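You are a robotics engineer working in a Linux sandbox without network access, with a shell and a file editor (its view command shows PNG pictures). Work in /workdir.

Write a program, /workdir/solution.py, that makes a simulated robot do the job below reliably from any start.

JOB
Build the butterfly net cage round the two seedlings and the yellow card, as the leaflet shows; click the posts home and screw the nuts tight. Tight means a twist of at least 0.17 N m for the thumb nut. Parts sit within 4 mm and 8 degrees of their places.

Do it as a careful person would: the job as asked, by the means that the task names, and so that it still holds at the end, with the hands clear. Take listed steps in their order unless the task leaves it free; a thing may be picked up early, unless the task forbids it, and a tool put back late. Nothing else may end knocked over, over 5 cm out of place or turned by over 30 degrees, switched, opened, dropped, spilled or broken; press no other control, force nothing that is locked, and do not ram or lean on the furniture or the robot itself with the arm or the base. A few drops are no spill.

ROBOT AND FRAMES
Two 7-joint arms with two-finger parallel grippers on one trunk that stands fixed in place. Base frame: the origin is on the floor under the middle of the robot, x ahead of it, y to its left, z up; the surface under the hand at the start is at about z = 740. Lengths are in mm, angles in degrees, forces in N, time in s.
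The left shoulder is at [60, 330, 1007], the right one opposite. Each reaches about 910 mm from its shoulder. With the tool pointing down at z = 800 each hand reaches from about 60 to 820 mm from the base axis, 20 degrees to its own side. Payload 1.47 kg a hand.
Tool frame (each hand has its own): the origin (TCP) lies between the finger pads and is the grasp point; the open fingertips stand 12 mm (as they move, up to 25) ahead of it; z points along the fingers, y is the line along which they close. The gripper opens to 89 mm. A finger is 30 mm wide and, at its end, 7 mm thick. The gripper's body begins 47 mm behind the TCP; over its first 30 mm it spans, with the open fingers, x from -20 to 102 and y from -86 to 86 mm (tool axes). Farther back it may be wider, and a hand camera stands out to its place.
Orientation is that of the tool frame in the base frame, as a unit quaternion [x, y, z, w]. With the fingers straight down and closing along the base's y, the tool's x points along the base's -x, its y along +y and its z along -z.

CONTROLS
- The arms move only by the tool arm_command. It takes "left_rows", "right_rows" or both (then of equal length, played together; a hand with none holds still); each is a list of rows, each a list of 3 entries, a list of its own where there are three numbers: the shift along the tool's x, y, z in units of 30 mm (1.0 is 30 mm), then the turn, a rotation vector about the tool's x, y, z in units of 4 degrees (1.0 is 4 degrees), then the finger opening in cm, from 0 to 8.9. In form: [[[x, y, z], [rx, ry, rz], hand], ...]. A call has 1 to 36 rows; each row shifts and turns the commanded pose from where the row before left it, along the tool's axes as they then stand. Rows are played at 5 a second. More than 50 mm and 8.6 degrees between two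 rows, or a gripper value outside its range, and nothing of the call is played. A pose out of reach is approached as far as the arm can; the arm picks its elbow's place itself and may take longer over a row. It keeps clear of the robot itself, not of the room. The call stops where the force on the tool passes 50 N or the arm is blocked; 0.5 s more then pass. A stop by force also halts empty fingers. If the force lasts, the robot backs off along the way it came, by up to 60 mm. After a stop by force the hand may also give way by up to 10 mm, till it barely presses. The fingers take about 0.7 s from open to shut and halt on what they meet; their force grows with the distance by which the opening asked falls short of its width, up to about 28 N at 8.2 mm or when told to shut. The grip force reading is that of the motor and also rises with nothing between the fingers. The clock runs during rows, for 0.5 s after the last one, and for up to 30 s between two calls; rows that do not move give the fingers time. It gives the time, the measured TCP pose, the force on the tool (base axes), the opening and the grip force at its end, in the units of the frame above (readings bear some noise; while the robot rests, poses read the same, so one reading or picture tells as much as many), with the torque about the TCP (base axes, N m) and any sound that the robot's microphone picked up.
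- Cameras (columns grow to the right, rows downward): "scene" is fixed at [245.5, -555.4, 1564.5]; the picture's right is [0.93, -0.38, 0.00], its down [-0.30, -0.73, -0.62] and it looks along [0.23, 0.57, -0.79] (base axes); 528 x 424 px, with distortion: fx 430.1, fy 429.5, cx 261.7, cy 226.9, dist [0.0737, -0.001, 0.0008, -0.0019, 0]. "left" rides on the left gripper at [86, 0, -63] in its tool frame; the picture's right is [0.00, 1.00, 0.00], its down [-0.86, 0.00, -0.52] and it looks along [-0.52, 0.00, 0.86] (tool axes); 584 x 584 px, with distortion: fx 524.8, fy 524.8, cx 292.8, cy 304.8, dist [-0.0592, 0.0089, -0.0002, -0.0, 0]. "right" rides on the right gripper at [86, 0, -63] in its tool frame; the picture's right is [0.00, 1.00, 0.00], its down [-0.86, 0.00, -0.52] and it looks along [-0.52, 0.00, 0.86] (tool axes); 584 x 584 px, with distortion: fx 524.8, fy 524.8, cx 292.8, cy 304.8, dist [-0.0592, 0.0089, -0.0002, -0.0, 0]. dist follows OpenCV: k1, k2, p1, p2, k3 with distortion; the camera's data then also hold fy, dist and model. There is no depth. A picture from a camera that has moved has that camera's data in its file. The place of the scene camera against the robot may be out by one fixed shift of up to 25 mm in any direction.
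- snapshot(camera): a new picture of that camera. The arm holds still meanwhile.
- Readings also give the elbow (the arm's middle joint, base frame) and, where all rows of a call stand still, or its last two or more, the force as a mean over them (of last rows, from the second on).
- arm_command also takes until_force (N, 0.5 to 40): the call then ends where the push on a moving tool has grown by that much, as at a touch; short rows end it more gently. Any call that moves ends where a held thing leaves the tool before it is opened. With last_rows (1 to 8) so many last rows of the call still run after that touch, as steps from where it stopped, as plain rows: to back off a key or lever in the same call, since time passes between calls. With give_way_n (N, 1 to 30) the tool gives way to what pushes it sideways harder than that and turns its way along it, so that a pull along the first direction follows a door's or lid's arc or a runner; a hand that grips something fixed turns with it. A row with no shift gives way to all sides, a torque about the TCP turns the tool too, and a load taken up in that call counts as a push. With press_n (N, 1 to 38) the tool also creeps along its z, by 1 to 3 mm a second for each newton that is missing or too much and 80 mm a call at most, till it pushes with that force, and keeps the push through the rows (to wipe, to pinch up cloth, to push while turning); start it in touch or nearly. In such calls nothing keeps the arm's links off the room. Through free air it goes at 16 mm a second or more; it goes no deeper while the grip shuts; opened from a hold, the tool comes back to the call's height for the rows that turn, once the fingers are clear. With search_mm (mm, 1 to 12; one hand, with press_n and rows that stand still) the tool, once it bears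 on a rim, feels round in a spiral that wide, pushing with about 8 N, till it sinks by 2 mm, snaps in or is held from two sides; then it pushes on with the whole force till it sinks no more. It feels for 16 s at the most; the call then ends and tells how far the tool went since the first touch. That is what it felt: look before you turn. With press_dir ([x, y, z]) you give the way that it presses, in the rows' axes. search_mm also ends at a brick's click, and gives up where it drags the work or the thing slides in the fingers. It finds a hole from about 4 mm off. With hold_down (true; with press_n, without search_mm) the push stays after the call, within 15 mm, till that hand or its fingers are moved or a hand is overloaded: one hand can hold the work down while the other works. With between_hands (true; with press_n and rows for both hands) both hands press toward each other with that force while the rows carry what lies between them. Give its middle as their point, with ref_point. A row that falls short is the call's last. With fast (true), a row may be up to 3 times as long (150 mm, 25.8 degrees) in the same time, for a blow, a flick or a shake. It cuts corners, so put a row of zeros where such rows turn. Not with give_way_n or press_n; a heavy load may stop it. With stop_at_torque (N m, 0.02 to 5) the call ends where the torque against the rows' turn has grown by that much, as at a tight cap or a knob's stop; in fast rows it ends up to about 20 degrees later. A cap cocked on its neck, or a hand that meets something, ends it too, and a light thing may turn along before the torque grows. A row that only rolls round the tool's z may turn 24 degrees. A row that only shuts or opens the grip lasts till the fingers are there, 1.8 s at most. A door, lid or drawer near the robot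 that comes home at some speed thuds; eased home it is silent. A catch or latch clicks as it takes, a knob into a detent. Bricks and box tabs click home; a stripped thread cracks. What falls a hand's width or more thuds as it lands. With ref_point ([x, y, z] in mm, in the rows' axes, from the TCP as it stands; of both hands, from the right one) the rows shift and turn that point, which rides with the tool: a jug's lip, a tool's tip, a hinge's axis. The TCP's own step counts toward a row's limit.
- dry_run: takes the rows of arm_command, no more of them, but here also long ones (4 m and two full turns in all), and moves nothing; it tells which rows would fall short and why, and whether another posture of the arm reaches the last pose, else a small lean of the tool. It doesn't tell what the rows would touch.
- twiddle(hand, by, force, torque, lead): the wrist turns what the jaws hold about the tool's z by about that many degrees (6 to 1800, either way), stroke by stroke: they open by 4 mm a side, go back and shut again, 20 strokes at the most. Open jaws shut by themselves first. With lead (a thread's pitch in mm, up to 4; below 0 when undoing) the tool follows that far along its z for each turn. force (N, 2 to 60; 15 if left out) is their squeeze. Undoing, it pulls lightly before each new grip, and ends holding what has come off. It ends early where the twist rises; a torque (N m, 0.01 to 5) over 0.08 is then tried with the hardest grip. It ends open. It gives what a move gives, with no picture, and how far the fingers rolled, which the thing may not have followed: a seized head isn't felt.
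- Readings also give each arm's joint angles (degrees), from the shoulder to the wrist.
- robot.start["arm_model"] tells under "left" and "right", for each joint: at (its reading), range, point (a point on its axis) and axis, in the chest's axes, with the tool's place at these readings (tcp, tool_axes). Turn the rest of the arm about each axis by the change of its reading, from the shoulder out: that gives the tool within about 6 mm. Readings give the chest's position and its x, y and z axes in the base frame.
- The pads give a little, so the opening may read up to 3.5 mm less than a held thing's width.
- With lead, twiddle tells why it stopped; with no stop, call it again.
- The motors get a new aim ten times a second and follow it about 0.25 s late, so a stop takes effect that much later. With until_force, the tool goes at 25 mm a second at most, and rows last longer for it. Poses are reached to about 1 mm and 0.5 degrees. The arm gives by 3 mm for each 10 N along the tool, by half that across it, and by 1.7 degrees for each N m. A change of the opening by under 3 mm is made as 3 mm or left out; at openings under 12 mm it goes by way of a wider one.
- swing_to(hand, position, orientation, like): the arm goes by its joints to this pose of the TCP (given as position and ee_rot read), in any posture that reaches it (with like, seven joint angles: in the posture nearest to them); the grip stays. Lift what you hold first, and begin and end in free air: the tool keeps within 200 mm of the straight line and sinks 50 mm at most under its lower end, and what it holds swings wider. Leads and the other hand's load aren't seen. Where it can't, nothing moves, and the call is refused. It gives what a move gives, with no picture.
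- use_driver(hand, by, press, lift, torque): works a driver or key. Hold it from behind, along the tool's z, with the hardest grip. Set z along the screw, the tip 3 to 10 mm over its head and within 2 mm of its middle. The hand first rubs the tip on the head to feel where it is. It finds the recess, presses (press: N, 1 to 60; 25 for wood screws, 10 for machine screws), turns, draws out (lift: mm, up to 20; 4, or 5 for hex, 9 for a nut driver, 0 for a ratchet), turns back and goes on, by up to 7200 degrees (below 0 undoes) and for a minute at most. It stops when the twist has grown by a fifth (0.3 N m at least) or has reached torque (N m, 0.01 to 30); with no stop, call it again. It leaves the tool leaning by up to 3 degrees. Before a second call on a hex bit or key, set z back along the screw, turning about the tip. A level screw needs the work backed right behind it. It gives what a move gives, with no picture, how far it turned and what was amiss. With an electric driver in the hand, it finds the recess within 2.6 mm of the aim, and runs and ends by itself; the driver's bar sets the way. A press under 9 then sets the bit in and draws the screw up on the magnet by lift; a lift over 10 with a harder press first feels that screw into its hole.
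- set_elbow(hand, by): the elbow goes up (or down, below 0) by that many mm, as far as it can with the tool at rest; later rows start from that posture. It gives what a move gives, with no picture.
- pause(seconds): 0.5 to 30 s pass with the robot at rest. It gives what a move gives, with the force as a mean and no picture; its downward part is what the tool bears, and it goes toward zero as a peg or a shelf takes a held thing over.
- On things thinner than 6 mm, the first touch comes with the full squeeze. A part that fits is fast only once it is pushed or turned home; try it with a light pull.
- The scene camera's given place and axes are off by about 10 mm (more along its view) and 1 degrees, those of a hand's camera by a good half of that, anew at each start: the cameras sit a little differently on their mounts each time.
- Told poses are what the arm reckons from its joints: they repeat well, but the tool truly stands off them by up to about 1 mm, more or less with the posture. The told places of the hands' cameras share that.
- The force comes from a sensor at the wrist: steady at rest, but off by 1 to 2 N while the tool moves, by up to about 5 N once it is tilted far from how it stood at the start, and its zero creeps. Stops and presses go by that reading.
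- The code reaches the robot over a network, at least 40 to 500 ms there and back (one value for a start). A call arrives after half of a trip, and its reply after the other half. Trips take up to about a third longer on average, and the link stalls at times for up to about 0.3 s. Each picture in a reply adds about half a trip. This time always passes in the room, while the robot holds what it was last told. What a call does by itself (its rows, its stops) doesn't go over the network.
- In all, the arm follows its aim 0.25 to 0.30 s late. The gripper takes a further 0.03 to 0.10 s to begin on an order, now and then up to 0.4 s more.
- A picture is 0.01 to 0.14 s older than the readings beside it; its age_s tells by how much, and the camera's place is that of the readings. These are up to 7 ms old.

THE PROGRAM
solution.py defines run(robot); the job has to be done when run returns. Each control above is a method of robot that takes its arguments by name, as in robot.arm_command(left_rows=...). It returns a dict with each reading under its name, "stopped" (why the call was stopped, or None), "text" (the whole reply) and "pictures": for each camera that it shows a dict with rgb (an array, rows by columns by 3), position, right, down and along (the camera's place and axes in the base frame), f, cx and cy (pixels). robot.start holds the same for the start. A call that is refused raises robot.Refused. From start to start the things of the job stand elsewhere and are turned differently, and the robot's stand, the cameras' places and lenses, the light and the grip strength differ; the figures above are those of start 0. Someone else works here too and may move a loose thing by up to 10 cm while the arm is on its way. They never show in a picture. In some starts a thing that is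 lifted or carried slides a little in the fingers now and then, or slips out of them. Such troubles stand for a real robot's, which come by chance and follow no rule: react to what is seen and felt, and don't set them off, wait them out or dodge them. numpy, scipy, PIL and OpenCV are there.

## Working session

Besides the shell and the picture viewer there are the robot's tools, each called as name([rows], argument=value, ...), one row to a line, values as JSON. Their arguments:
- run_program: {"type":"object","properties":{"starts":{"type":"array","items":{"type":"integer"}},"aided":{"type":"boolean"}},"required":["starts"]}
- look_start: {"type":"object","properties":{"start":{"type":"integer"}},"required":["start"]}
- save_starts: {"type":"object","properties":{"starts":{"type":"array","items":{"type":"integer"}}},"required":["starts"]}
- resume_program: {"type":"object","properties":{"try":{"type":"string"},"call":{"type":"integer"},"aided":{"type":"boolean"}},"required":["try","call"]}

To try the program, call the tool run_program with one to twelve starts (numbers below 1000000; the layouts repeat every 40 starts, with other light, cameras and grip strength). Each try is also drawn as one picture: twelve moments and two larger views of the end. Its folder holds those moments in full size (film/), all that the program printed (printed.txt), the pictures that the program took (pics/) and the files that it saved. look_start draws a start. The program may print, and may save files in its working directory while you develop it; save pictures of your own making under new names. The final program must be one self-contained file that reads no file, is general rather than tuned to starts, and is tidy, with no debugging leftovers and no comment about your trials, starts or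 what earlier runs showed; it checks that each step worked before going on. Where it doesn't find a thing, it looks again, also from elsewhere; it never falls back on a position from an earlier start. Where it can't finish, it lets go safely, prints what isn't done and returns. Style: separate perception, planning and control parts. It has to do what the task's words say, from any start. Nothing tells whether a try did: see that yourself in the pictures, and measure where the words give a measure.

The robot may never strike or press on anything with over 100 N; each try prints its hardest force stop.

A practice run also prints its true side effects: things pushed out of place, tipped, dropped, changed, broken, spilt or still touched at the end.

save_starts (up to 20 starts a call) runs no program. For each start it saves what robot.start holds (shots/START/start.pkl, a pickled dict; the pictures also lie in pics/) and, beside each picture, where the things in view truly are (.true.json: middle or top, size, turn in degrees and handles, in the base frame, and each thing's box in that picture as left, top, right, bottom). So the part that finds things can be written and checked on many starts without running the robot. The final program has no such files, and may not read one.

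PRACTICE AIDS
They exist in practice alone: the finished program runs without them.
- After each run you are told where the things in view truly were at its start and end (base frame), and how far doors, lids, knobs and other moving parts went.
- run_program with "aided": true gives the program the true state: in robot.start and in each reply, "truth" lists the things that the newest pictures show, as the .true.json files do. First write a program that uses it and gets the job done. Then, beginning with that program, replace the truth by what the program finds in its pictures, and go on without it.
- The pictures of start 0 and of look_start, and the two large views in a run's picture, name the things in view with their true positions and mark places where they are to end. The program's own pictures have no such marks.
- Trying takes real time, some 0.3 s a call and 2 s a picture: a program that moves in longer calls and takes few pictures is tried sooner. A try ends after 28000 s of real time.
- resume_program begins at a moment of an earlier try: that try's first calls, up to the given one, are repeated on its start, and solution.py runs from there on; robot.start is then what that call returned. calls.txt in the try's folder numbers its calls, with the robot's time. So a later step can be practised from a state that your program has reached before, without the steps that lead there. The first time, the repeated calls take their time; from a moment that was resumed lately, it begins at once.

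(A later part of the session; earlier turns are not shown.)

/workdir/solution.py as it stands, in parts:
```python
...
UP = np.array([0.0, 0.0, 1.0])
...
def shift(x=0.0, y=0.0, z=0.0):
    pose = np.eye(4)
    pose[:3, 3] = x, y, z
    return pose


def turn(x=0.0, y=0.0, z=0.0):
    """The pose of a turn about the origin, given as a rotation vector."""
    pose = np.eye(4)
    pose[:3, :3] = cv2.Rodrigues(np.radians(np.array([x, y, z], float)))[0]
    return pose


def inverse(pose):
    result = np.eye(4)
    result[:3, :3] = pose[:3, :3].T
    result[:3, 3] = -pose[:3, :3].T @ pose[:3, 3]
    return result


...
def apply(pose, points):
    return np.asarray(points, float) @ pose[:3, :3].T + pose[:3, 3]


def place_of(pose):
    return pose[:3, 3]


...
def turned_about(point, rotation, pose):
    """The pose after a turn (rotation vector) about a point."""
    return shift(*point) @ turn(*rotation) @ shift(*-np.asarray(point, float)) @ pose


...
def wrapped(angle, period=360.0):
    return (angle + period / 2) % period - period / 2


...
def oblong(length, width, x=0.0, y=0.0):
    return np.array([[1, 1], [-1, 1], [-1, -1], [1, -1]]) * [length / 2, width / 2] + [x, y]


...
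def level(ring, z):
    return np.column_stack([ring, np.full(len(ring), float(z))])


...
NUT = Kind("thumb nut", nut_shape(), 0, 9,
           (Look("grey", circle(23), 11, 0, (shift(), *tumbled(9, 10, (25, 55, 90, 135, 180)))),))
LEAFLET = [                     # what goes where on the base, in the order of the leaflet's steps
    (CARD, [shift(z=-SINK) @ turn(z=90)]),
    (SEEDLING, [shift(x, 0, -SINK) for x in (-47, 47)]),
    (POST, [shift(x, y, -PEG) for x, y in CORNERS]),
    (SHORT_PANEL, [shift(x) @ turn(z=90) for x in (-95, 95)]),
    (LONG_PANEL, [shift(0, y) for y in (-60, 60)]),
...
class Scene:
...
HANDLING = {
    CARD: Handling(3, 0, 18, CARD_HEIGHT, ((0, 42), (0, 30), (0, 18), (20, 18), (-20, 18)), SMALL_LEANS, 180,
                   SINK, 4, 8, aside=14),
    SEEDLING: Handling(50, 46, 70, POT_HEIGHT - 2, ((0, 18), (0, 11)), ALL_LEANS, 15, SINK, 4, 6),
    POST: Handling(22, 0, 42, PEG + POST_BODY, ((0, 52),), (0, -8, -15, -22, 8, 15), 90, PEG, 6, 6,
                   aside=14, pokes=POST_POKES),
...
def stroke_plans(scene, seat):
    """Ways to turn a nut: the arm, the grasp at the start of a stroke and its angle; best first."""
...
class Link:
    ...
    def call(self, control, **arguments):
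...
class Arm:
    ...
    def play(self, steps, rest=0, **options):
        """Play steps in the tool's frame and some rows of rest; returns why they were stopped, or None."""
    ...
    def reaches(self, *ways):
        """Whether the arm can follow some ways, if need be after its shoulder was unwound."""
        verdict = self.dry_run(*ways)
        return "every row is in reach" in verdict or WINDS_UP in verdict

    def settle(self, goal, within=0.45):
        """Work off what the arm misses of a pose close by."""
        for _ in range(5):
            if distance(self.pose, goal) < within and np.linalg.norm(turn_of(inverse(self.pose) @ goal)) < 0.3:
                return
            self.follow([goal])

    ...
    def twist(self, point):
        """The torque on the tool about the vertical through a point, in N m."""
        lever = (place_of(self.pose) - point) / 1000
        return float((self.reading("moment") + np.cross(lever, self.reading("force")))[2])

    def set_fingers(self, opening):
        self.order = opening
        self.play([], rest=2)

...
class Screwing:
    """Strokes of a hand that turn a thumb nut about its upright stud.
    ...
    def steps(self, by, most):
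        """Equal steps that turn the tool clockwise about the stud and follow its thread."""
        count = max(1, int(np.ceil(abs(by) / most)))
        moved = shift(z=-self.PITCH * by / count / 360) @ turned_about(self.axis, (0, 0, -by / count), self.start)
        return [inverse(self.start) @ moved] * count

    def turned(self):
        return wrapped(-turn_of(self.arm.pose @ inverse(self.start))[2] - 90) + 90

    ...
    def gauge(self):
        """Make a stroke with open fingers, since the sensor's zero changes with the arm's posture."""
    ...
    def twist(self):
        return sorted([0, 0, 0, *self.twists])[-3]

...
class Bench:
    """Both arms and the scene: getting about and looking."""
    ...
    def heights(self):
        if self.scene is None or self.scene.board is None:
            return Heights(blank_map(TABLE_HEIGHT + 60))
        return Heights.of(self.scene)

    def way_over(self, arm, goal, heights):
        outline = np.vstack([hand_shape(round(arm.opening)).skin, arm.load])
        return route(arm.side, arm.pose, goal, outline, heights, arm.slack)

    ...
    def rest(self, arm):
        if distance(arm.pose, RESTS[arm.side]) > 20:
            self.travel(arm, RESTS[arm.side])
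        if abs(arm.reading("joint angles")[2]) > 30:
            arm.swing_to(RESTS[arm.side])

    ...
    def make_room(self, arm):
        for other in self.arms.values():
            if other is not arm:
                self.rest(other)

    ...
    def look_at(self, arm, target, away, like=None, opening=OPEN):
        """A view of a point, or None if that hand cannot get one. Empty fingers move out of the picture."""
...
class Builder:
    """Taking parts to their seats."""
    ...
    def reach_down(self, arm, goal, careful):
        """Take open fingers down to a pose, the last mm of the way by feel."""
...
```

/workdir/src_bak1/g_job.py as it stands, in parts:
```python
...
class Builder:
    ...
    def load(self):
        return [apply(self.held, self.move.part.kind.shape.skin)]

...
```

View /workdir/v/m.png

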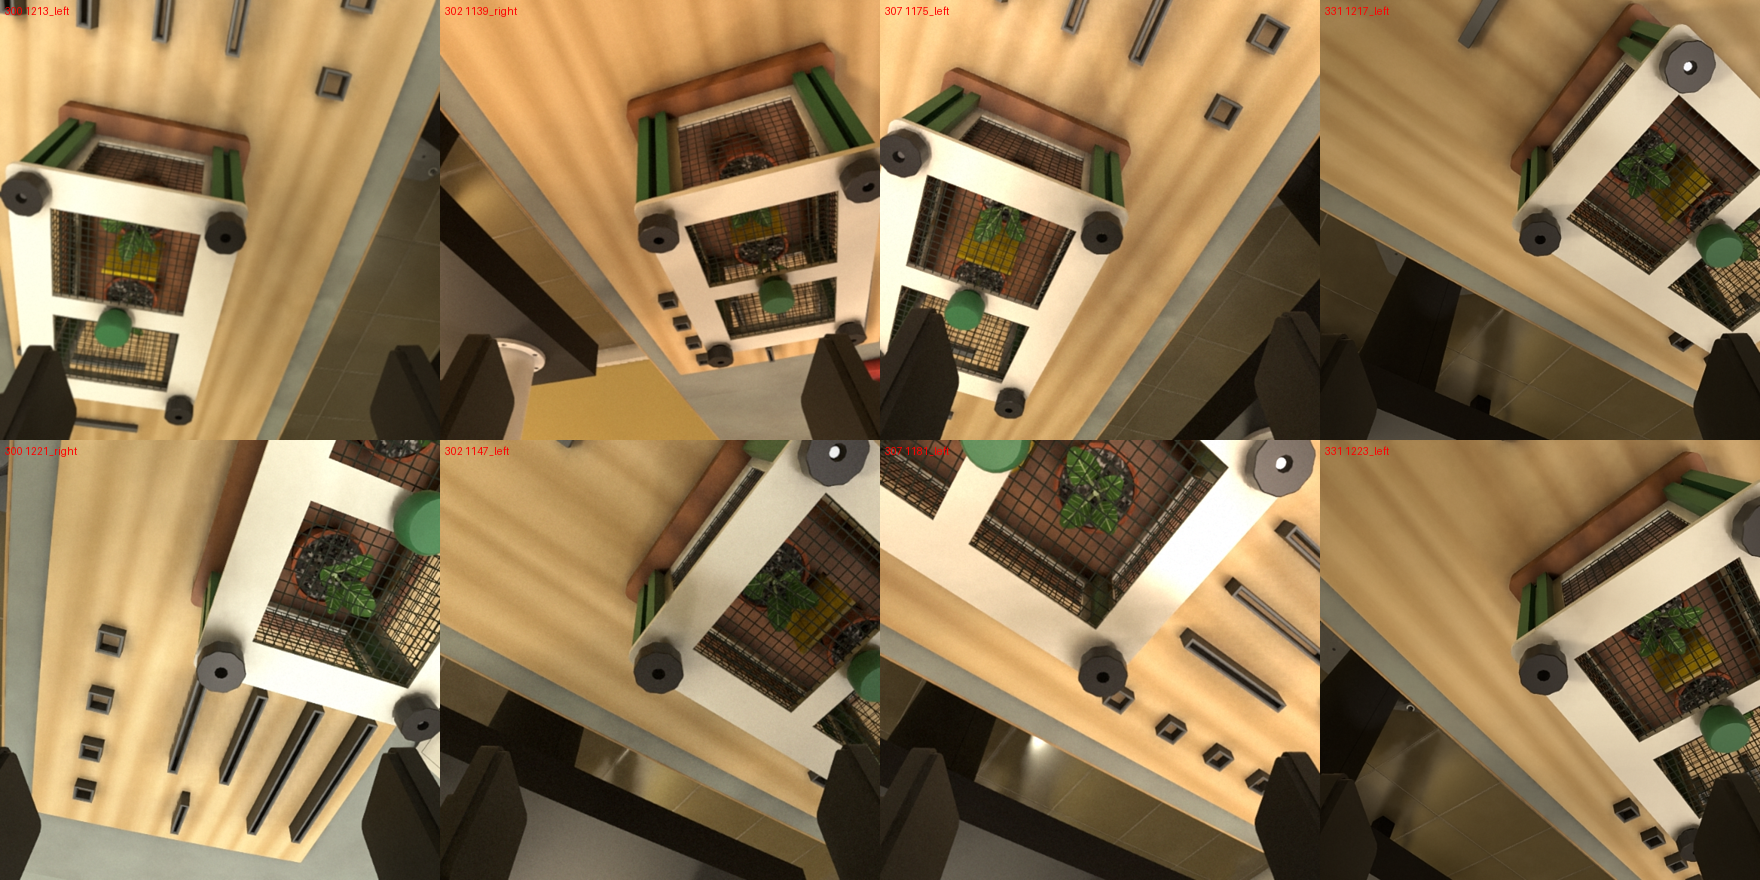

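```bash
cd /workdir; cat x_tw2.py; echo ------; cat x_tw.py; echo -----; cat build.py; echo ----; cat src/f_control.py
```

```text
def body(bench, builder):
    scene = bench.scene
    seat = [s for k, s in scene.built if k is NUT][-1]
    plans = stroke_plans(scene, seat)
    for side, grasp, angle in plans[:12]:
        st = scene.base @ seat @ grasp
        note(side, angle, yaw_and_swing(st), place_of(inverse(grasp) @ shift(z=9.5)))
    side, grasp, angle = plans[0]
    arm = bench.arms[side]
    bench.look_at_cage(arm, seat @ shift(z=NUT_HEIGHT), 200, scene.base @ seat @ grasp)
    axis, start = place_of(scene.base @ seat), scene.base @ seat @ grasp
    arm.set_fingers(40)
    builder.reach_down(arm, start, 25)
    sc = Screwing(arm, axis, start, angle)
    def show(tag):
        ideal = turned_about(axis, (0, 0, -sc.turned()), start)
        note(tag, round(sc.turned()), 'F', arm.reading('force'), 'M', (100 * arm.reading('moment')).round(), 'tw', round(100 * arm.twist(axis)), 'dp', place_of(arm.pose) - place_of(ideal), 'dr', turn_of(arm.pose @ inverse(ideal)), arm.opening, arm.reading('joint angles').round())
    for grip in (False, True, True):
        arm.settle(start, 1.3); show('open')
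        if grip:
            arm.order = 0
            arm.play([shift(), inverse(start) @ shift(z=-0.7) @ start]); show('shut')
        while sc.turned() < angle - 6:
            arm.play(sc.steps(6 if grip else 18, 3 if grip else 8)); show('step')
        arm.play([], rest=3); show('rest')
        arm.set_fingers(40); show('opened')
        arm.play(sc.steps(-sc.turned(), ROW_ROLL), rest=1, fast=True)
------
def run(robot):
    link = Link(robot); link.readings['pictures'] = robot.snapshot(camera='left')['pictures']
    class B: pass
    B.link = link; DEV['bench'] = B
    def yaws():
        T = link.call('snapshot', camera='left')['truth']
        return [(t['name'][:9], t['yaw'], t['centre'][2]) for t in T if ('nut' in t['name'] and t['centre'][2] > 850) or 'roof' in t['name']]
    arm = Arm(link, 'left'); axis = place_of(arm.pose); arm.set_fingers(40); print(yaws())
    start = turned_about(axis, (0, 0, 141), arm.pose)
    s = Screwing(arm, axis, start, 144); arm.play(s.steps(-141, ROW_ROLL), rest=1, fast=True)
    arm.settle(start, 1.3); rest = arm.twist(axis); arm.order = 0; arm.play([shift(), shift(z=0.7)])
    for k in range(14):
        arm.play(s.steps(10, 2.5), rest=0)
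        print(round(s.turned()), round(arm.twist(axis) - rest, 2), arm.opening, yaws())
    arm.set_fingers(40); print(yaws()); arm.play(s.steps(-s.turned(), ROW_ROLL), rest=1, fast=True)
    arm.settle(start, 1.3); arm.order = 0; arm.play([shift(), shift(z=0.7)])
    print(arm.play(s.steps(140, 8), stop_at_torque=0.3), round(s.turned()), arm.twist(axis) - rest, yaws())
    arm.set_fingers(40); arm.play(s.steps(-s.turned() / 2, ROW_ROLL), rest=1, fast=True)
    for tq in (0.25, 0.4):
        r = link.call('twiddle', hand='left', by=180, force=28, torque=tq, lead=1.0)
        print([l for l in r['text'].splitlines() if not l.startswith(('left_', 'right_', 'chest', 'truth'))], yaws())
-----
import os,sys
src=''.join(open('src/'+f).read() for f in sorted(os.listdir('src')) if f[1]=='_')
if 'final' in sys.argv: src=''.join(l for l in src.splitlines(True) if not l.rstrip().endswith('# dev'))
else: src+=open('src/dev_tail.py').read()+''.join(open(a).read() for a in sys.argv[1:])
compile(src,'solution.py','exec'); open('solution.py','w').write(src); print(len(src.splitlines()),'lines')
----


# ======================================================================================
# Control
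# ======================================================================================

MOST_ROWS, ROW_SHIFT, ROW_TURN, ROW_ROLL = 36, 45.0, 8.0, 22.0
OPEN = 89.0
POSTURE = [0, 0, 0, 100, 0, 100, 0]         # joint angles with the elbow up, and shoulder and wrist unwound
WINDS_UP = "joint 1 at its end"


class Mishap(Exception):
    """A step did not go as planned."""


class Link:
    """The robot and its newest readings."""

    def __init__(self, robot):
        self.robot, self.readings = robot, dict(robot.start)
        self.snaps = 0                      # how often a part was heard to click home

    def call(self, control, **arguments):
        try:
            reply = getattr(self.robot, control)(**arguments)
        except self.robot.Refused as refusal:
            raise Mishap(f"the robot refused {control}: {refusal}") from refusal
        self.readings.update(reply)
        self.snaps += "snap" in str(reply.get("heard"))
        trace_call(control, arguments, reply)  # dev
        return reply


def line(start, goal, step=ROW_SHIFT):
    """Poses on the straight line to a goal, a row apart."""
    rotation = turn_of(inverse(start) @ goal)
    count = int(max(distance(start, goal) / step, np.linalg.norm(rotation) / ROW_TURN)) + 1
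    return [shift(*((place_of(goal) - place_of(start)) * k / count)) @ start @ turn(*(rotation * k / count))
            for k in range(1, count + 1)]


class Arm:
    def __init__(self, link, side):
        self.link, self.side = link, side
        self.order = OPEN                   # the opening that is asked of the fingers
        self.load = np.zeros((0, 3))        # points on what it holds, in the tool's frame
        self.slack = 0.0                    # how far that could slide down in the fingers
        self.eye = Eye(link.readings["pictures"][side], self.pose)

    def reading(self, name):
        return np.array(self.link.readings[f"{self.side}_{name}"], float)

    @property
    def pose(self):
        pose = shift(*self.reading("position"))
        pose[:3, :3] = Rotation.from_quat(self.reading("ee_rot")).as_matrix()
        return pose

    @property
    def opening(self):
        return float(self.reading("grip_width"))

    def look(self):
        picture = self.link.call("snapshot", camera=self.side)["pictures"][self.side]
        return View(picture, self.eye, place_of(self.pose), self.opening)

    def rows(self, steps):
        return [[(place_of(step) / 30).tolist(), (turn_of(step) / 4).tolist(), self.order / 10] for step in steps]

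    def steps_to(self, poses):
        return [inverse(before) @ after for before, after in zip([self.pose, *poses], poses)]

    def play(self, steps, rest=0, **options):
        """Play steps in the tool's frame and some rows of rest; returns why they were stopped, or None."""
        rows = self.rows([*steps, *[shift()] * rest])
        for first in range(0, len(rows), MOST_ROWS):
            reply = self.link.call("arm_command", **{f"{self.side}_rows": rows[first:first + MOST_ROWS]}, **options)
            if reply["stopped"]:
                return reply["stopped"]
        return None

    def follow(self, poses, rest=1):
        """Go through free air along poses."""
        dense = [pose for before, after in zip([self.pose, *poses], poses) for pose in line(before, after)]
        stopped = self.play(self.steps_to(dense), rest)
        if not stopped and 10 < distance(self.pose, poses[-1]) < 30:
            stopped = self.play(self.steps_to(line(self.pose, poses[-1])), 1)
        if stopped or distance(self.pose, poses[-1]) > 10:
            note("short", self.side, self.reading("joint angles"), self.reading("elbow"), place_of(poses[-1]), distance(self.pose, poses[-1]))  # dev
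            raise Mishap(f"the {self.side} arm did not get there: {stopped or 'out of reach'}")

    def dry_run(self, *ways):
        """What the robot says of some lists of poses, followed one after the other."""
        count = MOST_ROWS // len(ways) - 2
        picked = [pose for way in ways for pose in [*way[:-2][::len(way) // count + 1], *way[-2:]]]
        return self.link.call("dry_run", **{f"{self.side}_rows": self.rows(self.steps_to(picked))})["text"]

    def reaches(self, *ways):
        """Whether the arm can follow some ways, if need be after its shoulder was unwound."""
        verdict = self.dry_run(*ways)
        return "every row is in reach" in verdict or WINDS_UP in verdict

    def settle(self, goal, within=0.45):
        """Work off what the arm misses of a pose close by."""
        for _ in range(5):
            if distance(self.pose, goal) < within and np.linalg.norm(turn_of(inverse(self.pose) @ goal)) < 0.3:
                return
            self.follow([goal])

    def feel_to(self, goal, force, step=4.0):
        """Go straight to a pose, slowly; returns whether something stopped the tool on its way."""
        return bool(self.play(self.steps_to(line(self.pose, goal, step)), rest=1, until_force=force))

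    def is_wound_up(self):
        """Whether the shoulder has gone the long way round. With a load, only near its end does that count."""
        swivel, lean = self.reading("joint angles")[:2]
        return lean < 0 and abs(swivel) > (150 if len(self.load) else 75)

    def swing_to(self, goal):
        """Go to a pose by the joints, into the unwound posture."""
        self.link.call("swing_to", hand=self.side, position=place_of(goal).tolist(),
                       orientation=Rotation.from_matrix(goal[:3, :3]).as_quat().tolist(), like=POSTURE)

    def twist(self, point):
        """The torque on the tool about the vertical through a point, in N m."""
        lever = (place_of(self.pose) - point) / 1000
        return float((self.reading("moment") + np.cross(lever, self.reading("force")))[2])

    def set_fingers(self, opening):
        self.order = opening
        self.play([], rest=2)

    def press(self, force, rows=10, **options):
        """Push straight down with a force, and give way to what pushes from the side."""
        self.play([], rows, press_n=force, press_dir=(-self.pose[2, :3]).tolist(), **options)

    def wipe(self, offset, force):
        """Go sideways while pushing down with a force."""
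        self.play(self.steps_to(line(self.pose, shift(*offset) @ self.pose, 5.0)), press_n=force,
                  press_dir=(-self.pose[2, :3]).tolist())

    def unload(self):
        self.press(1, give_way_n=1)


class Screwing:
    """Strokes of a hand that turn a thumb nut about its upright stud.

    The pads creep under load, so the twist is read right after each step. Three readings count.
    """

    PITCH, STEP = 1.0, 6.0
    BEARING, TIGHT, LEAST = 0.06, 0.23, 0.195   # twists in N m: the nut bears; the aim; the least that will do

    def __init__(self, arm, axis, start, angle):
        self.arm, self.axis, self.start, self.angle = arm, axis, start, angle
        self.bears, self.twists = False, []
        self.zero = None                    # what the sensor reads without a load, by the angle turned

    def steps(self, by, most):
        """Equal steps that turn the tool clockwise about the stud and follow its thread."""
        count = max(1, int(np.ceil(abs(by) / most)))
        moved = shift(z=-self.PITCH * by / count / 360) @ turned_about(self.axis, (0, 0, -by / count), self.start)
        return [inverse(self.start) @ moved] * count

    def turned(self):
        return wrapped(-turn_of(self.arm.pose @ inverse(self.start))[2] - 90) + 90

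    def turn_back(self, *then):
        self.arm.play([*self.steps(-self.turned(), ROW_ROLL), *then], rest=1, fast=True)

    def gauge(self):
        """Make a stroke with open fingers, since the sensor's zero changes with the arm's posture."""
        self.arm.settle(self.start, 1.3)
        readings = []
        for _ in range(12):
            self.arm.play(self.steps(self.angle / 12, self.STEP / 2))
            readings.append((self.turned(), self.arm.twist(self.axis)))
        self.zero = np.poly1d(np.polyfit(*zip(*readings), 2))
        note("gauged", np.round(100 * np.array(readings)[:, 1]))  # dev
        self.turn_back()

    def twist(self):
        return sorted([0, 0, 0, *self.twists])[-3]

    def has_ended(self):
        """Whether the nut is tight, or has borne for so long that the fingers or the cage must be slipping."""
        return self.twist() >= self.TIGHT or sum(twist > 2 * self.BEARING for twist in self.twists) > 11

    def advance(self):
        """Turn on briskly until the nut bears, and from then on by small steps."""
        if self.bears:
            self.arm.play(self.steps(self.STEP, self.STEP / 2))
            self.twists.append(self.arm.twist(self.axis) - self.zero(self.turned()))
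            if len(self.twists) > 2 and np.mean(self.twists[-5:]) < self.BEARING / 2:
                self.bears, self.twists = False, []
        else:
            brisk = self.steps(self.angle - self.turned(), ROW_TURN)
            self.bears = bool(self.arm.play(brisk, stop_at_torque=self.BEARING))

    def stroke(self):
        """Grip, turn, let go and turn back."""
        arm, push = self.arm, inverse(self.start) @ shift(z=-0.7) @ self.start
        arm.settle(self.start, 1.3)
        at_rest = arm.twist(self.axis) - self.zero(0)  # dev
        arm.order = 0
        arm.play([shift(), push])
        if not 19 < arm.opening < 28:
            raise Mishap("there is no nut between the fingers")
        for _ in range(40):
            self.advance()
            if self.has_ended() or self.turned() > self.angle - self.STEP:
                break
        note("stroke", self.turned(), round(100 * at_rest), arm.reading("force"), arm.opening, np.round(np.array(self.twists) * 100))  # dev
        arm.set_fingers(HANDLING[NUT].wide)
        note("   open", round(100 * (arm.twist(self.axis) - self.zero(self.turned())))) if self.has_ended() else 0  # dev
        if not self.has_ended():
            self.turn_back(inverse(push))

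    def run(self):
        """Returns whether the nut is tight."""
        self.gauge()
        for _ in range(int(6.5 * 360 / self.angle) + 1):
            if not self.has_ended():
                self.stroke()
        return self.twist() >= self.LEAST
```

```bash
cd /workdir; grep -n "class Scene" -A32 solution.py; grep -n "^LEAFLET" -A14 solution.py; grep -n "^def stroke_plans" -A32 solution.py; sed -n 23,106p src/g_job.py; sed -n 226,306p src/g_job.py; cat src/dev_tail.py; grep -n "^NUT_HEIGHT\|^ROOF_\|^BASE" solution.py; python3 -c "
import json,glob
f=glob.glob('shots/*/pics/*scene.true.json')[0]; d=json.load(open(f)); print(str(d)[:900])"
```

```text
467:class Scene:
468-    base: np.ndarray
469-    board: np.ndarray = None                        # the corners of its top
470-    holders: list = field(default_factory=list)     # (shape, pose)
471-    loose: list = field(default_factory=list)       # parts that are still to be used
472-    built: list = field(default_factory=list)       # (kind, seat on the base)
473-
474-    @property
475-    def board_height(self):
476-        return self.board[0, 2]
477-
478-    def cage_top(self):
479-        """The corners of the level on the cage that a part can lie on."""
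480-        if any(kind is ROOF for kind, _ in self.built):
481-            return apply(self.base, level(oblong(218, 148), POST_BODY + ROOF_PLATE))
482-        return apply(self.base, level(oblong(230, 160), 0))
483-
484-    def ground(self, point):
485-        if inside(self.cage_top(), point) > 0:
486-            return self.cage_top()[0, 2]
487-        return self.board_height - (BOARD_HEIGHT if inside(self.board, point) < 0 else 0)
488-
489-    def cage(self):
490-        return [(BASE.shape, self.base)] + [(kind.shape, self.base @ seat) for kind, seat in self.built]
491-
492-    def around_cage(self, without=None):
493-        return self.holders + [(part.kind.shape, part.pose) for part in self.loose if part is not without]
494-
495-    def things(self, without=None):
496-        return self.cage() + self.around_cage(without)
497-
498-    def without(self, part):
499-        return replace(self, loose=[other for other in self.loose if other is not part])
378:LEAFLET = [                     # what goes where on the base, in the order of the leaflet's steps
379-    (CARD, [shift(z=-SINK) @ turn(z=90)]),
380-    (SEEDLING, [shift(x, 0, -SINK) for x in (-47, 47)]),
381-    (POST, [shift(x, y, -PEG) for x, y in CORNERS]),
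382-    (SHORT_PANEL, [shift(x) @ turn(z=90) for x in (-95, 95)]),
383-    (LONG_PANEL, [shift(0, y) for y in (-60, 60)]),
384-    (ROOF, [shift(z=POST_BODY)]),
385-    (NUT, [shift(x, y, POST_BODY + ROOF_PLATE) for x, y in CORNERS]),
386-]
387-
388-
389-def tip_depth(opening):
390-    """How far the fingertips stand ahead of the TCP."""
391-    return np.sqrt(55.0 ** 2 - (opening / 2 - 9) ** 2) - 29.6
392-
1623:def stroke_plans(scene, seat):
1624-    """Ways to turn a nut: the arm, the grasp at the start of a stroke and its angle; best first."""
1625-    how, found = HANDLING[NUT], []
1626-    heights = Heights.of(replace(scene, built=[entry for entry in scene.built if distance(entry[1], seat) > 15]))
1627-    for side, (cost, style) in itertools.product(SHOULDERS, grasp_styles(how)):
1628-        grasps = [turn(z=yaw) @ style for yaw in np.arange(0, -360, -how.step)]
1629-        stations = [station(side, scene.base @ seat @ grasp, heights, how.openings, np.zeros((1, 3)))
1630-                    for grasp in grasps]
1631-        for first, count in itertools.product(range(len(grasps)), (2, 4, 6, 8)):
1632-            run = (stations * 2)[first:first + count + 1]
1633-            if all(entry and entry.opening == how.wide for entry in run):
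1634-                found.append((cost + max(run).cost + 6 / count, side, grasps[first], count * how.step))
1635-    return [entry[1:] for entry in sorted(found, key=lambda entry: entry[0])]
1636-
1637-
1638-# ======================================================================================
1639-# Control
1640-# ======================================================================================
1641-
1642-MOST_ROWS, ROW_SHIFT, ROW_TURN, ROW_ROLL = 36, 45.0, 8.0, 22.0
1643-OPEN = 89.0
1644-POSTURE = [0, 0, 0, 100, 0, 100, 0]         # joint angles with the elbow up, and shoulder and wrist unwound
1645-WINDS_UP = "joint 1 at its end"
1646-
1647-
1648-class Mishap(Exception):
1649-    """A step did not go as planned."""
1650-
1651-
1652-class Link:
1653-    """The robot and its newest readings."""
1654-
1655-    def __init__(self, robot):
class Bench:
    """Both arms and the scene: getting about and looking."""

    def __init__(self, robot):
        self.link = Link(robot)
        self.arms = {side: Arm(self.link, side) for side in ("right", "left")}
        self.scene = None

    def heights(self):
        if self.scene is None or self.scene.board is None:
            return Heights(blank_map(TABLE_HEIGHT + 60))
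        return Heights.of(self.scene)

    def way_over(self, arm, goal, heights):
        outline = np.vstack([hand_shape(round(arm.opening)).skin, arm.load])
        return route(arm.side, arm.pose, goal, outline, heights, arm.slack)

    def travel(self, arm, goal):
        """Take a hand to above a pose, clear of everything."""
        lifted, *way = self.way_over(arm, goal, self.heights())
        if distance(arm.pose, lifted) > 1:
            arm.follow([lifted], rest=0)
        arm.follow(way, rest=0)

    def rest(self, arm):
        if distance(arm.pose, RESTS[arm.side]) > 20:
            self.travel(arm, RESTS[arm.side])
        if abs(arm.reading("joint angles")[2]) > 30:
            arm.swing_to(RESTS[arm.side])
            note("swung", arm.side, arm.reading("joint angles"))  # dev

    def unwind(self, arm, goal):
        """Bring a hand high up before a goal, by way of its resting place, with its shoulder unwound."""
        note("UNWIND", arm.side, arm.reading("joint angles").round(), len(arm.load))  # dev
        self.rest(arm)
        outward = (place_of(goal) - SHOULDERS[arm.side])[:2]
        place = SHOULDERS[arm.side][:2] + unit(outward) * min(np.linalg.norm(outward), 500)
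        arm.swing_to(shift(*place, 1100) @ attitude(easy_yaw(arm.side, place_of(goal))))
        note("unwound", arm.reading("joint angles").round())  # dev

    def make_room(self, arm):
        for other in self.arms.values():
            if other is not arm:
                self.rest(other)

    def go_over(self, arm, goal):
        """Travel with the other hand out of the way, unwinding the shoulder where it would get stuck."""
        self.make_room(arm)
        if WINDS_UP not in arm.dry_run(self.way_over(arm, goal, self.heights()) + [goal]):
            try:
                self.travel(arm, goal)
            except Mishap:
                if not arm.is_wound_up():
                    raise
            if not arm.is_wound_up():
                return
        self.unwind(arm, goal)
        self.travel(arm, goal)

    def go_to(self, arm, goal):
        self.go_over(arm, goal)
        arm.follow([goal])

    def look_at(self, arm, target, away, like=None, opening=OPEN):
        """A view of a point, or None if that hand cannot get one. Empty fingers move out of the picture."""
        heights = self.heights()
        for tool in itertools.islice(viewpoints(arm.side, arm.eye, target, away, heights, like), 6):
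            self.make_room(arm)
            if arm.reaches(self.way_over(arm, tool, heights) + [tool]):
                self.go_to(arm, tool)
                if arm.order != opening and not len(arm.load):
                    arm.set_fingers(opening)
                return arm.look()
        return None

    def nearest_arms(self, point):
        return sorted(self.arms.values(), key=lambda arm: np.linalg.norm(point - SHOULDERS[arm.side]))

    def any_look_at(self, target, away, first=None, like=None):
        for arm in [first] * bool(first) + self.nearest_arms(target):
            view = self.look_at(arm, target, away, like)
            if view:
                return view
        raise Mishap("no hand can look there")
    def find_cage(self, arm):
        """Look at the cage from high up, where it shows even if it was moved."""
        view = self.any_look_at(self.scene.cage_top().mean(0) + 30 * UP, 400, arm)
        if not self.locate_cage(view):
            base, fit = search_cage(view, self.scene, 110)
            note("cage far", fit, place_of(base) - place_of(self.scene.base))  # dev
            if fit.share > 0.5:
                self.scene.base = base

    def look_at_cage(self, arm, seat, away=260, like=None):
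        """A view of a seat, with the cage's pose corrected by it."""
        for _ in range(2):
            view = self.any_look_at(place_of(self.scene.base @ seat), away, arm, like)
            if self.locate_cage(view):
                return view
            self.find_cage(arm)
            away, like = away + 80, None
        raise Mishap("the cage is not to be seen")


class Builder:
    """Taking parts to their seats."""

    def __init__(self, bench):
        self.bench, self.scene = bench, bench.scene
        self.move = self.held = None        # the move under way, and its part's pose in the tool's frame
        self.pushed = False                 # whether one end of that part has met something
        self.failed = []                    # moves that did not work in this step
        self.unseen = []                    # parts that were put in, but are not to be seen in their seats

    @property
    def arm(self):
        return self.bench.arms[self.move.side]

    def can_do(self, move, heights):
        """Whether the robot says that the arm can fetch a part and bring it to its target."""
        arm, goal = self.bench.arms[move.side], self.scene.base @ move.target @ move.grasp
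        self.bench.make_room(arm)
        outline = np.vstack([hand_shape(30).skin, apply(inverse(move.grasp), move.part.kind.shape.skin)])
        there = self.bench.way_over(arm, move.pick, heights)
        onward = route(move.side, move.pick, goal, outline, heights, move.how.depth)
        return arm.reaches([*there, move.pick], [*onward, shift(z=move.drop) @ goal])

    def choose(self, found):
        """The first of some moves that the arm can do; those like one that failed come last."""
        heights, turned_down, put_off = self.bench.heights(), [], []
        for move in found:
            if any(map(move.starts_like, self.failed)):
                put_off.append(move)
            elif len(turned_down) < 25 and not any(map(move.is_like, turned_down)):
                if self.can_do(move, heights):
                    return move
                turned_down.append(move)
        return next((move for move in put_off[:10] if self.can_do(move, heights)), None)

    def holds(self):
        how = self.move.how
        return max(0.4 * how.width, how.width - (3 if how.squeeze else 6)) < self.arm.opening < how.width + 4

    def check_hold(self):
        if not self.holds():
            raise Mishap(f"the {self.move.part.kind.name} is not in the fingers")

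    def hold(self, held):
        """Note the held part's pose in the tool's frame, or None for an empty hand."""
        self.held, arm, skin = held, self.arm, self.move.part.kind.shape.skin
        arm.load, arm.slack = (np.zeros((0, 3)), 0) if held is None else (apply(held, skin), self.move.how.depth)

    def reach_down(self, arm, goal, careful):
        """Take open fingers down to a pose, the last mm of the way by feel."""
        if is_askew(goal):
            above = goal @ shift(z=-careful)
            self.bench.go_over(arm, above)
        else:
            self.bench.go_over(arm, goal)
            above = shift(z=min(arm.pose[2, 3] - goal[2, 3], careful)) @ goal
        arm.follow([above])
        arm.settle(above, 0.8)
        if arm.feel_to(goal, 5, 5.0) and distance(arm.pose, goal) > 2:
            raise Mishap("the hand met something on its way to a part")



import pickle, time, traceback
np.set_printoptions(precision=1, suppress=True, linewidth=200)
DEV = dict(bench=None, kept=[], log=open('log.txt', 'w'), calls=0)
def _f(x):
    if isinstance(x, Fit): return '[%.2f %.2f/%d]' % (x.share, x.weakest, x.matched)
    if isinstance(x, (float, np.floating)): return '%.2f' % x
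    if isinstance(x, tuple): return ' '.join(_f(v) for v in x)
    return str(x)
def note(*a):
    DEV['log'].write('#%d t%.0f %s\n' % (DEV['calls'], DEV['bench'].link.readings['t'], ' '.join(_f(x) for x in a))); DEV['log'].flush()
def trace_call(control, arguments, reply):
    DEV['calls'] += 1
    if control == 'dry_run':
        if 'every row' not in reply['text']: note('   dry', reply['text'][:150])
        return
    if reply.get('heard') or (reply.get('stopped') and not arguments.get('until_force')): note('   reply', control, reply.get('heard'), reply.get('stopped'))
def _scene(s):
    names = {k.shape: k.name for k in NEEDED}; hold = {k.holder: k.name for k in NEEDED if k.holder}
    return dict(base=s.base, board=s.board, holders=[(hold[h], p) for h, p in s.holders], loose=[(p.kind.name, p.pose) for p in s.loose], built=[(k.name, p) for k, p in s.built])
def keep(view, tag, scene, kind, held, target):
    b = DEV['bench']; v = {k: x for k, x in view.__dict__.items() if k not in ('_kept', 'eye')}; v['rgb'] = cv2.imencode('.png', v['rgb'])[1]
    DEV['kept'].append(dict(tag=tag, view=v, eye=dict(view.eye.__dict__), scene=_scene(scene), kind=kind.name, held=held, target=target, truth=b.link.readings.get('truth'), call=DEV['calls'],
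                            eyes={s: dict(a.eye.__dict__) for s, a in b.arms.items()}))
def start_dev(bench): DEV['bench'] = bench
_run = run
def run(robot):
    try: _run(robot)
    except Exception:
        note(traceback.format_exc()); print(traceback.format_exc()[-700:])
    pickle.dump(DEV['kept'], open('kept.pkl', 'wb'))
227:BASE_HEIGHT, BOARD_HEIGHT = 18.0, 10.0
360:BASE = Kind("base", base_shape(), 180, 0, (Look("wood", oblong(230, 160), BASE_HEIGHT, 180, (shift(z=BASE_HEIGHT),)),))
528:BASE_COLOUR = np.array([0.80, 0.66, 0.68])      # colours are scaled so that bare board is white
{'time_s': 0.0, 'things': [{'name': 'yellow pest card', 'centre': [639.0, -235.0, 789.0], 'size': [45.0, 3.0, 78.0], 'yaw': -90.0, 'tilt': 0, 'foot_top_z': [750.0, 828.0], 'box': [329, 338, 344, 379]}, {'name': 'cauliflower seedling', 'centre': [611.0, 296.0, 794.0], 'size': [51.0, 50.0, 88.0], 'yaw': 76.0, 'tilt': 0, 'foot_top_z': [750.0, 838.0], 'box': [223, 197, 234, 228]}, {'name': 'cauliflower seedling', 'centre': [522.0, 246.0, 794.0], 'size': [51.0, 50.0, 88.0], 'yaw': -77.0, 'tilt': 0, 'foot_top_z': [750.0, 838.0], 'box': [183, 223, 203, 247]}, {'name': 'long net panel', 'centre': [779.0, -140.0, 799.0], 'size': [178.0, 4.0, 99.0], 'yaw': -90.0, 'tilt': 0, 'foot_top_z': [750.0, 849.0], 'box': [353, 258, 407, 346]}, {'name': 'long net panel', 'centre': [724.0, -140.0, 799.0], 'size': [178.0, 4.0, 99.0], 'yaw': -90.0, 'tilt': 0, 'foot_top_z': [750.0, 849.0], 'box': [329, 265, 380, 
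```

```bash
cd /workdir; cat > x_insp.py <<'E'


def run(robot):
    start = dict(robot.start)
    shots = {s: robot.snapshot(camera=s) for s in ('left', 'right', 'scene')}
    start['pictures'] = {s: shots[s]['pictures'][s] for s in ('left', 'right')}
    class R:
        def __getattr__(self, n): return getattr(robot, n)
    r = R(); r.start = start
    bench = Bench(r)
    roof = [t for s in shots.values() for t in s['truth'] if 'roof' in t['name']][0]
    base = shift(*roof['centre'][:2], 768) @ turn(z=roof['yaw'])
    board = apply(shift(*roof['centre'][:2], 750) @ turn(z=roof['yaw']), level(oblong(900, 400), 0))
    bench.scene = scene = Scene(base, board, [], [], [(k, s) for k, seats in LEAFLET for s in seats])
    builder = Builder(bench)
    seen = {}
    def gather():
        for t in bench.link.readings['truth']:
            p = place_of(inverse(base) @ shift(*t['centre']))
            seen.setdefault((t['name'], round(p[0] / 30), round(p[1] / 30)), (p[:2].round().tolist(), t['centre'][2], t['tilt']))
    for arm in bench.arms.values():
        if bench.look_at(arm, place_of(base) + 60 * UP, 400): gather()
    for k in sorted(seen): print(k[0], *seen[k])
    def nut(axis):
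        bench.link.call('snapshot', camera=arm.side)
        T = [t for t in bench.link.readings['truth'] if 'nut' in t['name'] and np.hypot(*(np.array(t['centre'][:2]) - axis[:2])) < 15]
        return T[0]['yaw'] if T else None
    for seat in dict(LEAFLET)[NUT]:
        try:
            for side, grasp, angle in stroke_plans(scene, seat)[:300:10]:
                arm, st = bench.arms[side], scene.base @ seat @ grasp
                arc = [turned_about(place_of(scene.base @ seat), (0, 0, -by), st) for by in range(0, angle + 1, 18)]
                bench.make_room(arm)
                if arm.reaches(bench.way_over(arm, st, bench.heights()), arc): break
            bench.look_at(arm, place_of(base @ seat), 200, st)
            T = [t for t in bench.link.readings['truth'] if 'nut' in t['name'] and np.hypot(*(np.array(t['centre'][:2]) - place_of(base @ seat)[:2])) < 15]
            axis = place_of(base @ seat); d = np.array([*(np.array(T[0]['centre'][:2]) - axis[:2]), 0])
            axis, st = axis + d, shift(*d) @ st
            arm.set_fingers(HANDLING[NUT].wide); builder.reach_down(arm, st, 25)
            s = Screwing(arm, axis, st, angle); s.gauge(); arm.settle(st, 1.3)
            y0 = T[0]['yaw']; arm.order = 0
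            arm.play([shift(), inverse(st) @ shift(z=-0.7) @ st]); tw = []
            while s.turned() < angle - 6 and sum(t >= 0.19 for t in tw) < 2:
                arm.play(s.steps(4, 2)); tw.append(round(arm.twist(axis) - s.zero(s.turned()), 2))
            arm.set_fingers(HANDLING[NUT].wide)
            print('nut', place_of(seat)[:2], 'twists', [float(t) for t in tw], 'yaw', y0, '->', nut(axis))
        except Exception as e:
            print('check failed', repr(e))
    for arm in bench.arms.values(): bench.rest(arm)
E
cat sol_056.py x_insp.py > solution.py; python3 -m py_compile solution.py
```

```text
(no output)
```

resume_program(try="056_start302", call=1163, aided=true)

```text
start 302: the program ran to its end; ended at 2394 s after 177 calls; force stops 1, the hardest at 50 N; side effects: none; picture: runs/057_start302/film.png
truly, at the start (base frame, mm): yellow pest card middle [489.0, -435.0, 789.0], turned -90.0 degrees; cauliflower seedling middle [446.0, 107.0, 794.0], turned 78.0 degrees; cauliflower seedling middle [353.0, -87.0, 794.0], turned -12.0 degrees; long net panel middle [629.0, -340.0, 799.0], turned -90.0 degrees; long net panel middle [574.0, -340.0, 799.0], turned -90.0 degrees; short net panel middle [519.0, -305.0, 799.0], turned -90.0 degrees; short net panel middle [464.0, -305.0, 799.0], turned -90.0 degrees; net roof middle [579.0, 205.0, 771.0], turned -90.0 degrees; corner post middle [379.0, -240.0, 814.0], turned -90.0 degrees; corner post middle [379.0, -305.0, 814.0], turned -90.0 degrees; corner post middle [379.0, -370.0, 814.0], turned -90.0 degrees; corner post middle [379.0, -435.0, 814.0], turned -90.0 degrees; thumb nut middle [408.0, 216.0, 757.0], turned -156.0 degrees; thumb nut middle [359.0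, 283.0, 757.0], turned 71.0 degrees; thumb nut middle [381.0, 38.0, 757.0], turned 156.0 degrees; thumb nut middle [331.0, 331.0, 757.0], turned -170.0 degrees
truly, at the end (base frame, mm): yellow pest card middle [513.0, -66.0, 794.0], turned -2.0 degrees; cauliflower seedling middle [513.0, -116.0, 799.0], turned -13.0 degrees; long net panel middle [454.0, -67.0, 817.0], turned 88.0 degrees; net roof middle [515.0, -69.0, 881.0], turned -92.0 degrees; corner post middle [451.0, -162.0, 820.0], turned -92.0 degrees; thumb nut middle [451.0, -162.0, 880.0], turned 59.0 degrees
cage base [0.0, -1.0] 759.0 0
cauliflower seedling [-47.0, -1.0] 799.0 0
cauliflower seedling [47.0, 1.0] 799.0 0
corner post [-95.0, -61.0] 820.0 0
corner post [-96.0, 59.0] 820.0 0
corner post [95.0, -60.0] 820.0 0
corner post [94.0, 60.0] 820.0 0
long net panel [0.0, -61.0] 817.0 0
long net panel [-1.0, 59.0] 817.0 0
net roof [0.0, 0.0] 881.0 0
short net panel [-95.0, -0.0] 817.0 0
short net panel [94.0, -1.0] 817.0 0
thumb nut [-95.0, -61.0] 879.0 0
thumb nut [-96.0, 59.0] 880.0 0
thumb nut [95.0, -60.0] 880.0 0
thumb nut [94.0, 60.0] 880.0 0
nut [-95. -60.] twists [0.01, 0.21, 0.35] yaw 139.0 -> 136.0
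nut [-95.  60.] twists [0.15, 0.13, 0.15, 0.11, 0.04, 0.06, 0.2, 0.2] yaw 19.0 -> 6.0
nut [ 95. -60.] twists [0.13, 0.09, 0.03, 0.18, 0.23, 0.28] yaw 69.0 -> 59.0
nut [95. 60.] twists [0.09, 0.03, 0.23, 0.21] yaw 99.0 -> 94.0
```

```bash
cd /workdir; python3 - <<'E'
s=open('x_insp.py').read()
a=s.index("            while s.turned() < angle - 6"); b=s.index("            arm.set_fingers(HANDLING[NUT].wide)\n            print")
s=s[:a]+'''            tw.append('shut %.2f/%s' % (arm.twist(axis) - s.zero(s.turned()), nut(axis)))
            high = 0
            while s.turned() < min(angle - 6, 50) and high < 4:
                arm.play(s.steps(3, 1.5)); t = arm.twist(axis) - s.zero(s.turned()); y = nut(axis)
                high += t >= 0.24
                tw.append('%.2f/%s' % (t, None if y is None else int(round(wrapped(y0 - y)))))
'''+s[b:]
s=s.replace("[float(t) for t in tw]","' '.join(tw)").replace("    for k in sorted(seen): print(k[0], *seen[k])\n","    for k in sorted(seen): print(k[0], *seen[k]) if PLACES else 0\n")
open('x_insp.py','w').write(s)
E
(cat sol_056.py x_insp.py; echo "PLACES = False") > solution.py; python3 -m py_compile solution.py
```

```text
(no output)
```

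resume_program(try="056_start302", call=1163, aided=true)

```text
start 302: the program ran to its end; ended at 2437 s after 245 calls; force stops 0; side effects: none; picture: runs/058_start302/film.png
truly, at the start (base frame, mm): yellow pest card middle [489.0, -435.0, 789.0], turned -90.0 degrees; cauliflower seedling middle [446.0, 107.0, 794.0], turned 78.0 degrees; cauliflower seedling middle [353.0, -87.0, 794.0], turned -12.0 degrees; long net panel middle [629.0, -340.0, 799.0], turned -90.0 degrees; long net panel middle [574.0, -340.0, 799.0], turned -90.0 degrees; short net panel middle [519.0, -305.0, 799.0], turned -90.0 degrees; short net panel middle [464.0, -305.0, 799.0], turned -90.0 degrees; net roof middle [579.0, 205.0, 771.0], turned -90.0 degrees; corner post middle [379.0, -240.0, 814.0], turned -90.0 degrees; corner post middle [379.0, -305.0, 814.0], turned -90.0 degrees; corner post middle [379.0, -370.0, 814.0], turned -90.0 degrees; corner post middle [379.0, -435.0, 814.0], turned -90.0 degrees; thumb nut middle [408.0, 216.0, 757.0], turned -156.0 degrees; thumb nut middle [359.0, 283.0, 757.0], turned 71.0 degrees; thumb nut middle [381.0, 38.0, 757.0], turned 156.0 degrees; thumb nut middle [331.0, 331.0, 757.0], turned -170.0 degrees
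truly, at the end (base frame, mm): yellow pest card middle [514.0, -67.0, 794.0], turned -2.0 degrees; cauliflower seedling middle [514.0, -117.0, 799.0], turned -14.0 degrees; long net panel middle [455.0, -67.0, 817.0], turned 88.0 degrees; net roof middle [516.0, -70.0, 880.0], turned -92.0 degrees; corner post middle [451.0, -163.0, 820.0], turned -92.0 degrees; thumb nut middle [451.0, -163.0, 879.0], turned 51.0 degrees
nut [-95. -60.] twists shut -0.01/139.0 -0.01/0 0.18/0 0.25/1 0.36/3 0.39/6 0.34/9 yaw 139.0 -> 130.0
nut [-95.  60.] twists shut 0.01/19.0 0.18/3 0.20/6 0.21/8 0.18/10 0.20/10 0.06/10 0.09/10 0.05/10 -0.01/10 0.25/12 0.26/14 0.16/17 0.24/20 0.18/22 0.31/25 yaw 19.0 -> -6.0
nut [ 95. -60.] twists shut 0.00/69.0 0.13/0 0.08/0 0.07/0 0.03/0 0.21/2 0.20/4 0.28/7 0.28/10 0.26/12 0.23/15 0.33/18 yaw 69.0 -> 51.0
nut [95. 60.] twists shut -0.00/99.0 0.11/0 0.02/0 0.02/0 0.17/2 0.23/4 0.19/7 0.23/10 0.17/12 0.31/15 0.27/18 0.33/21 0.34/23 yaw 99.0 -> 75.0
```

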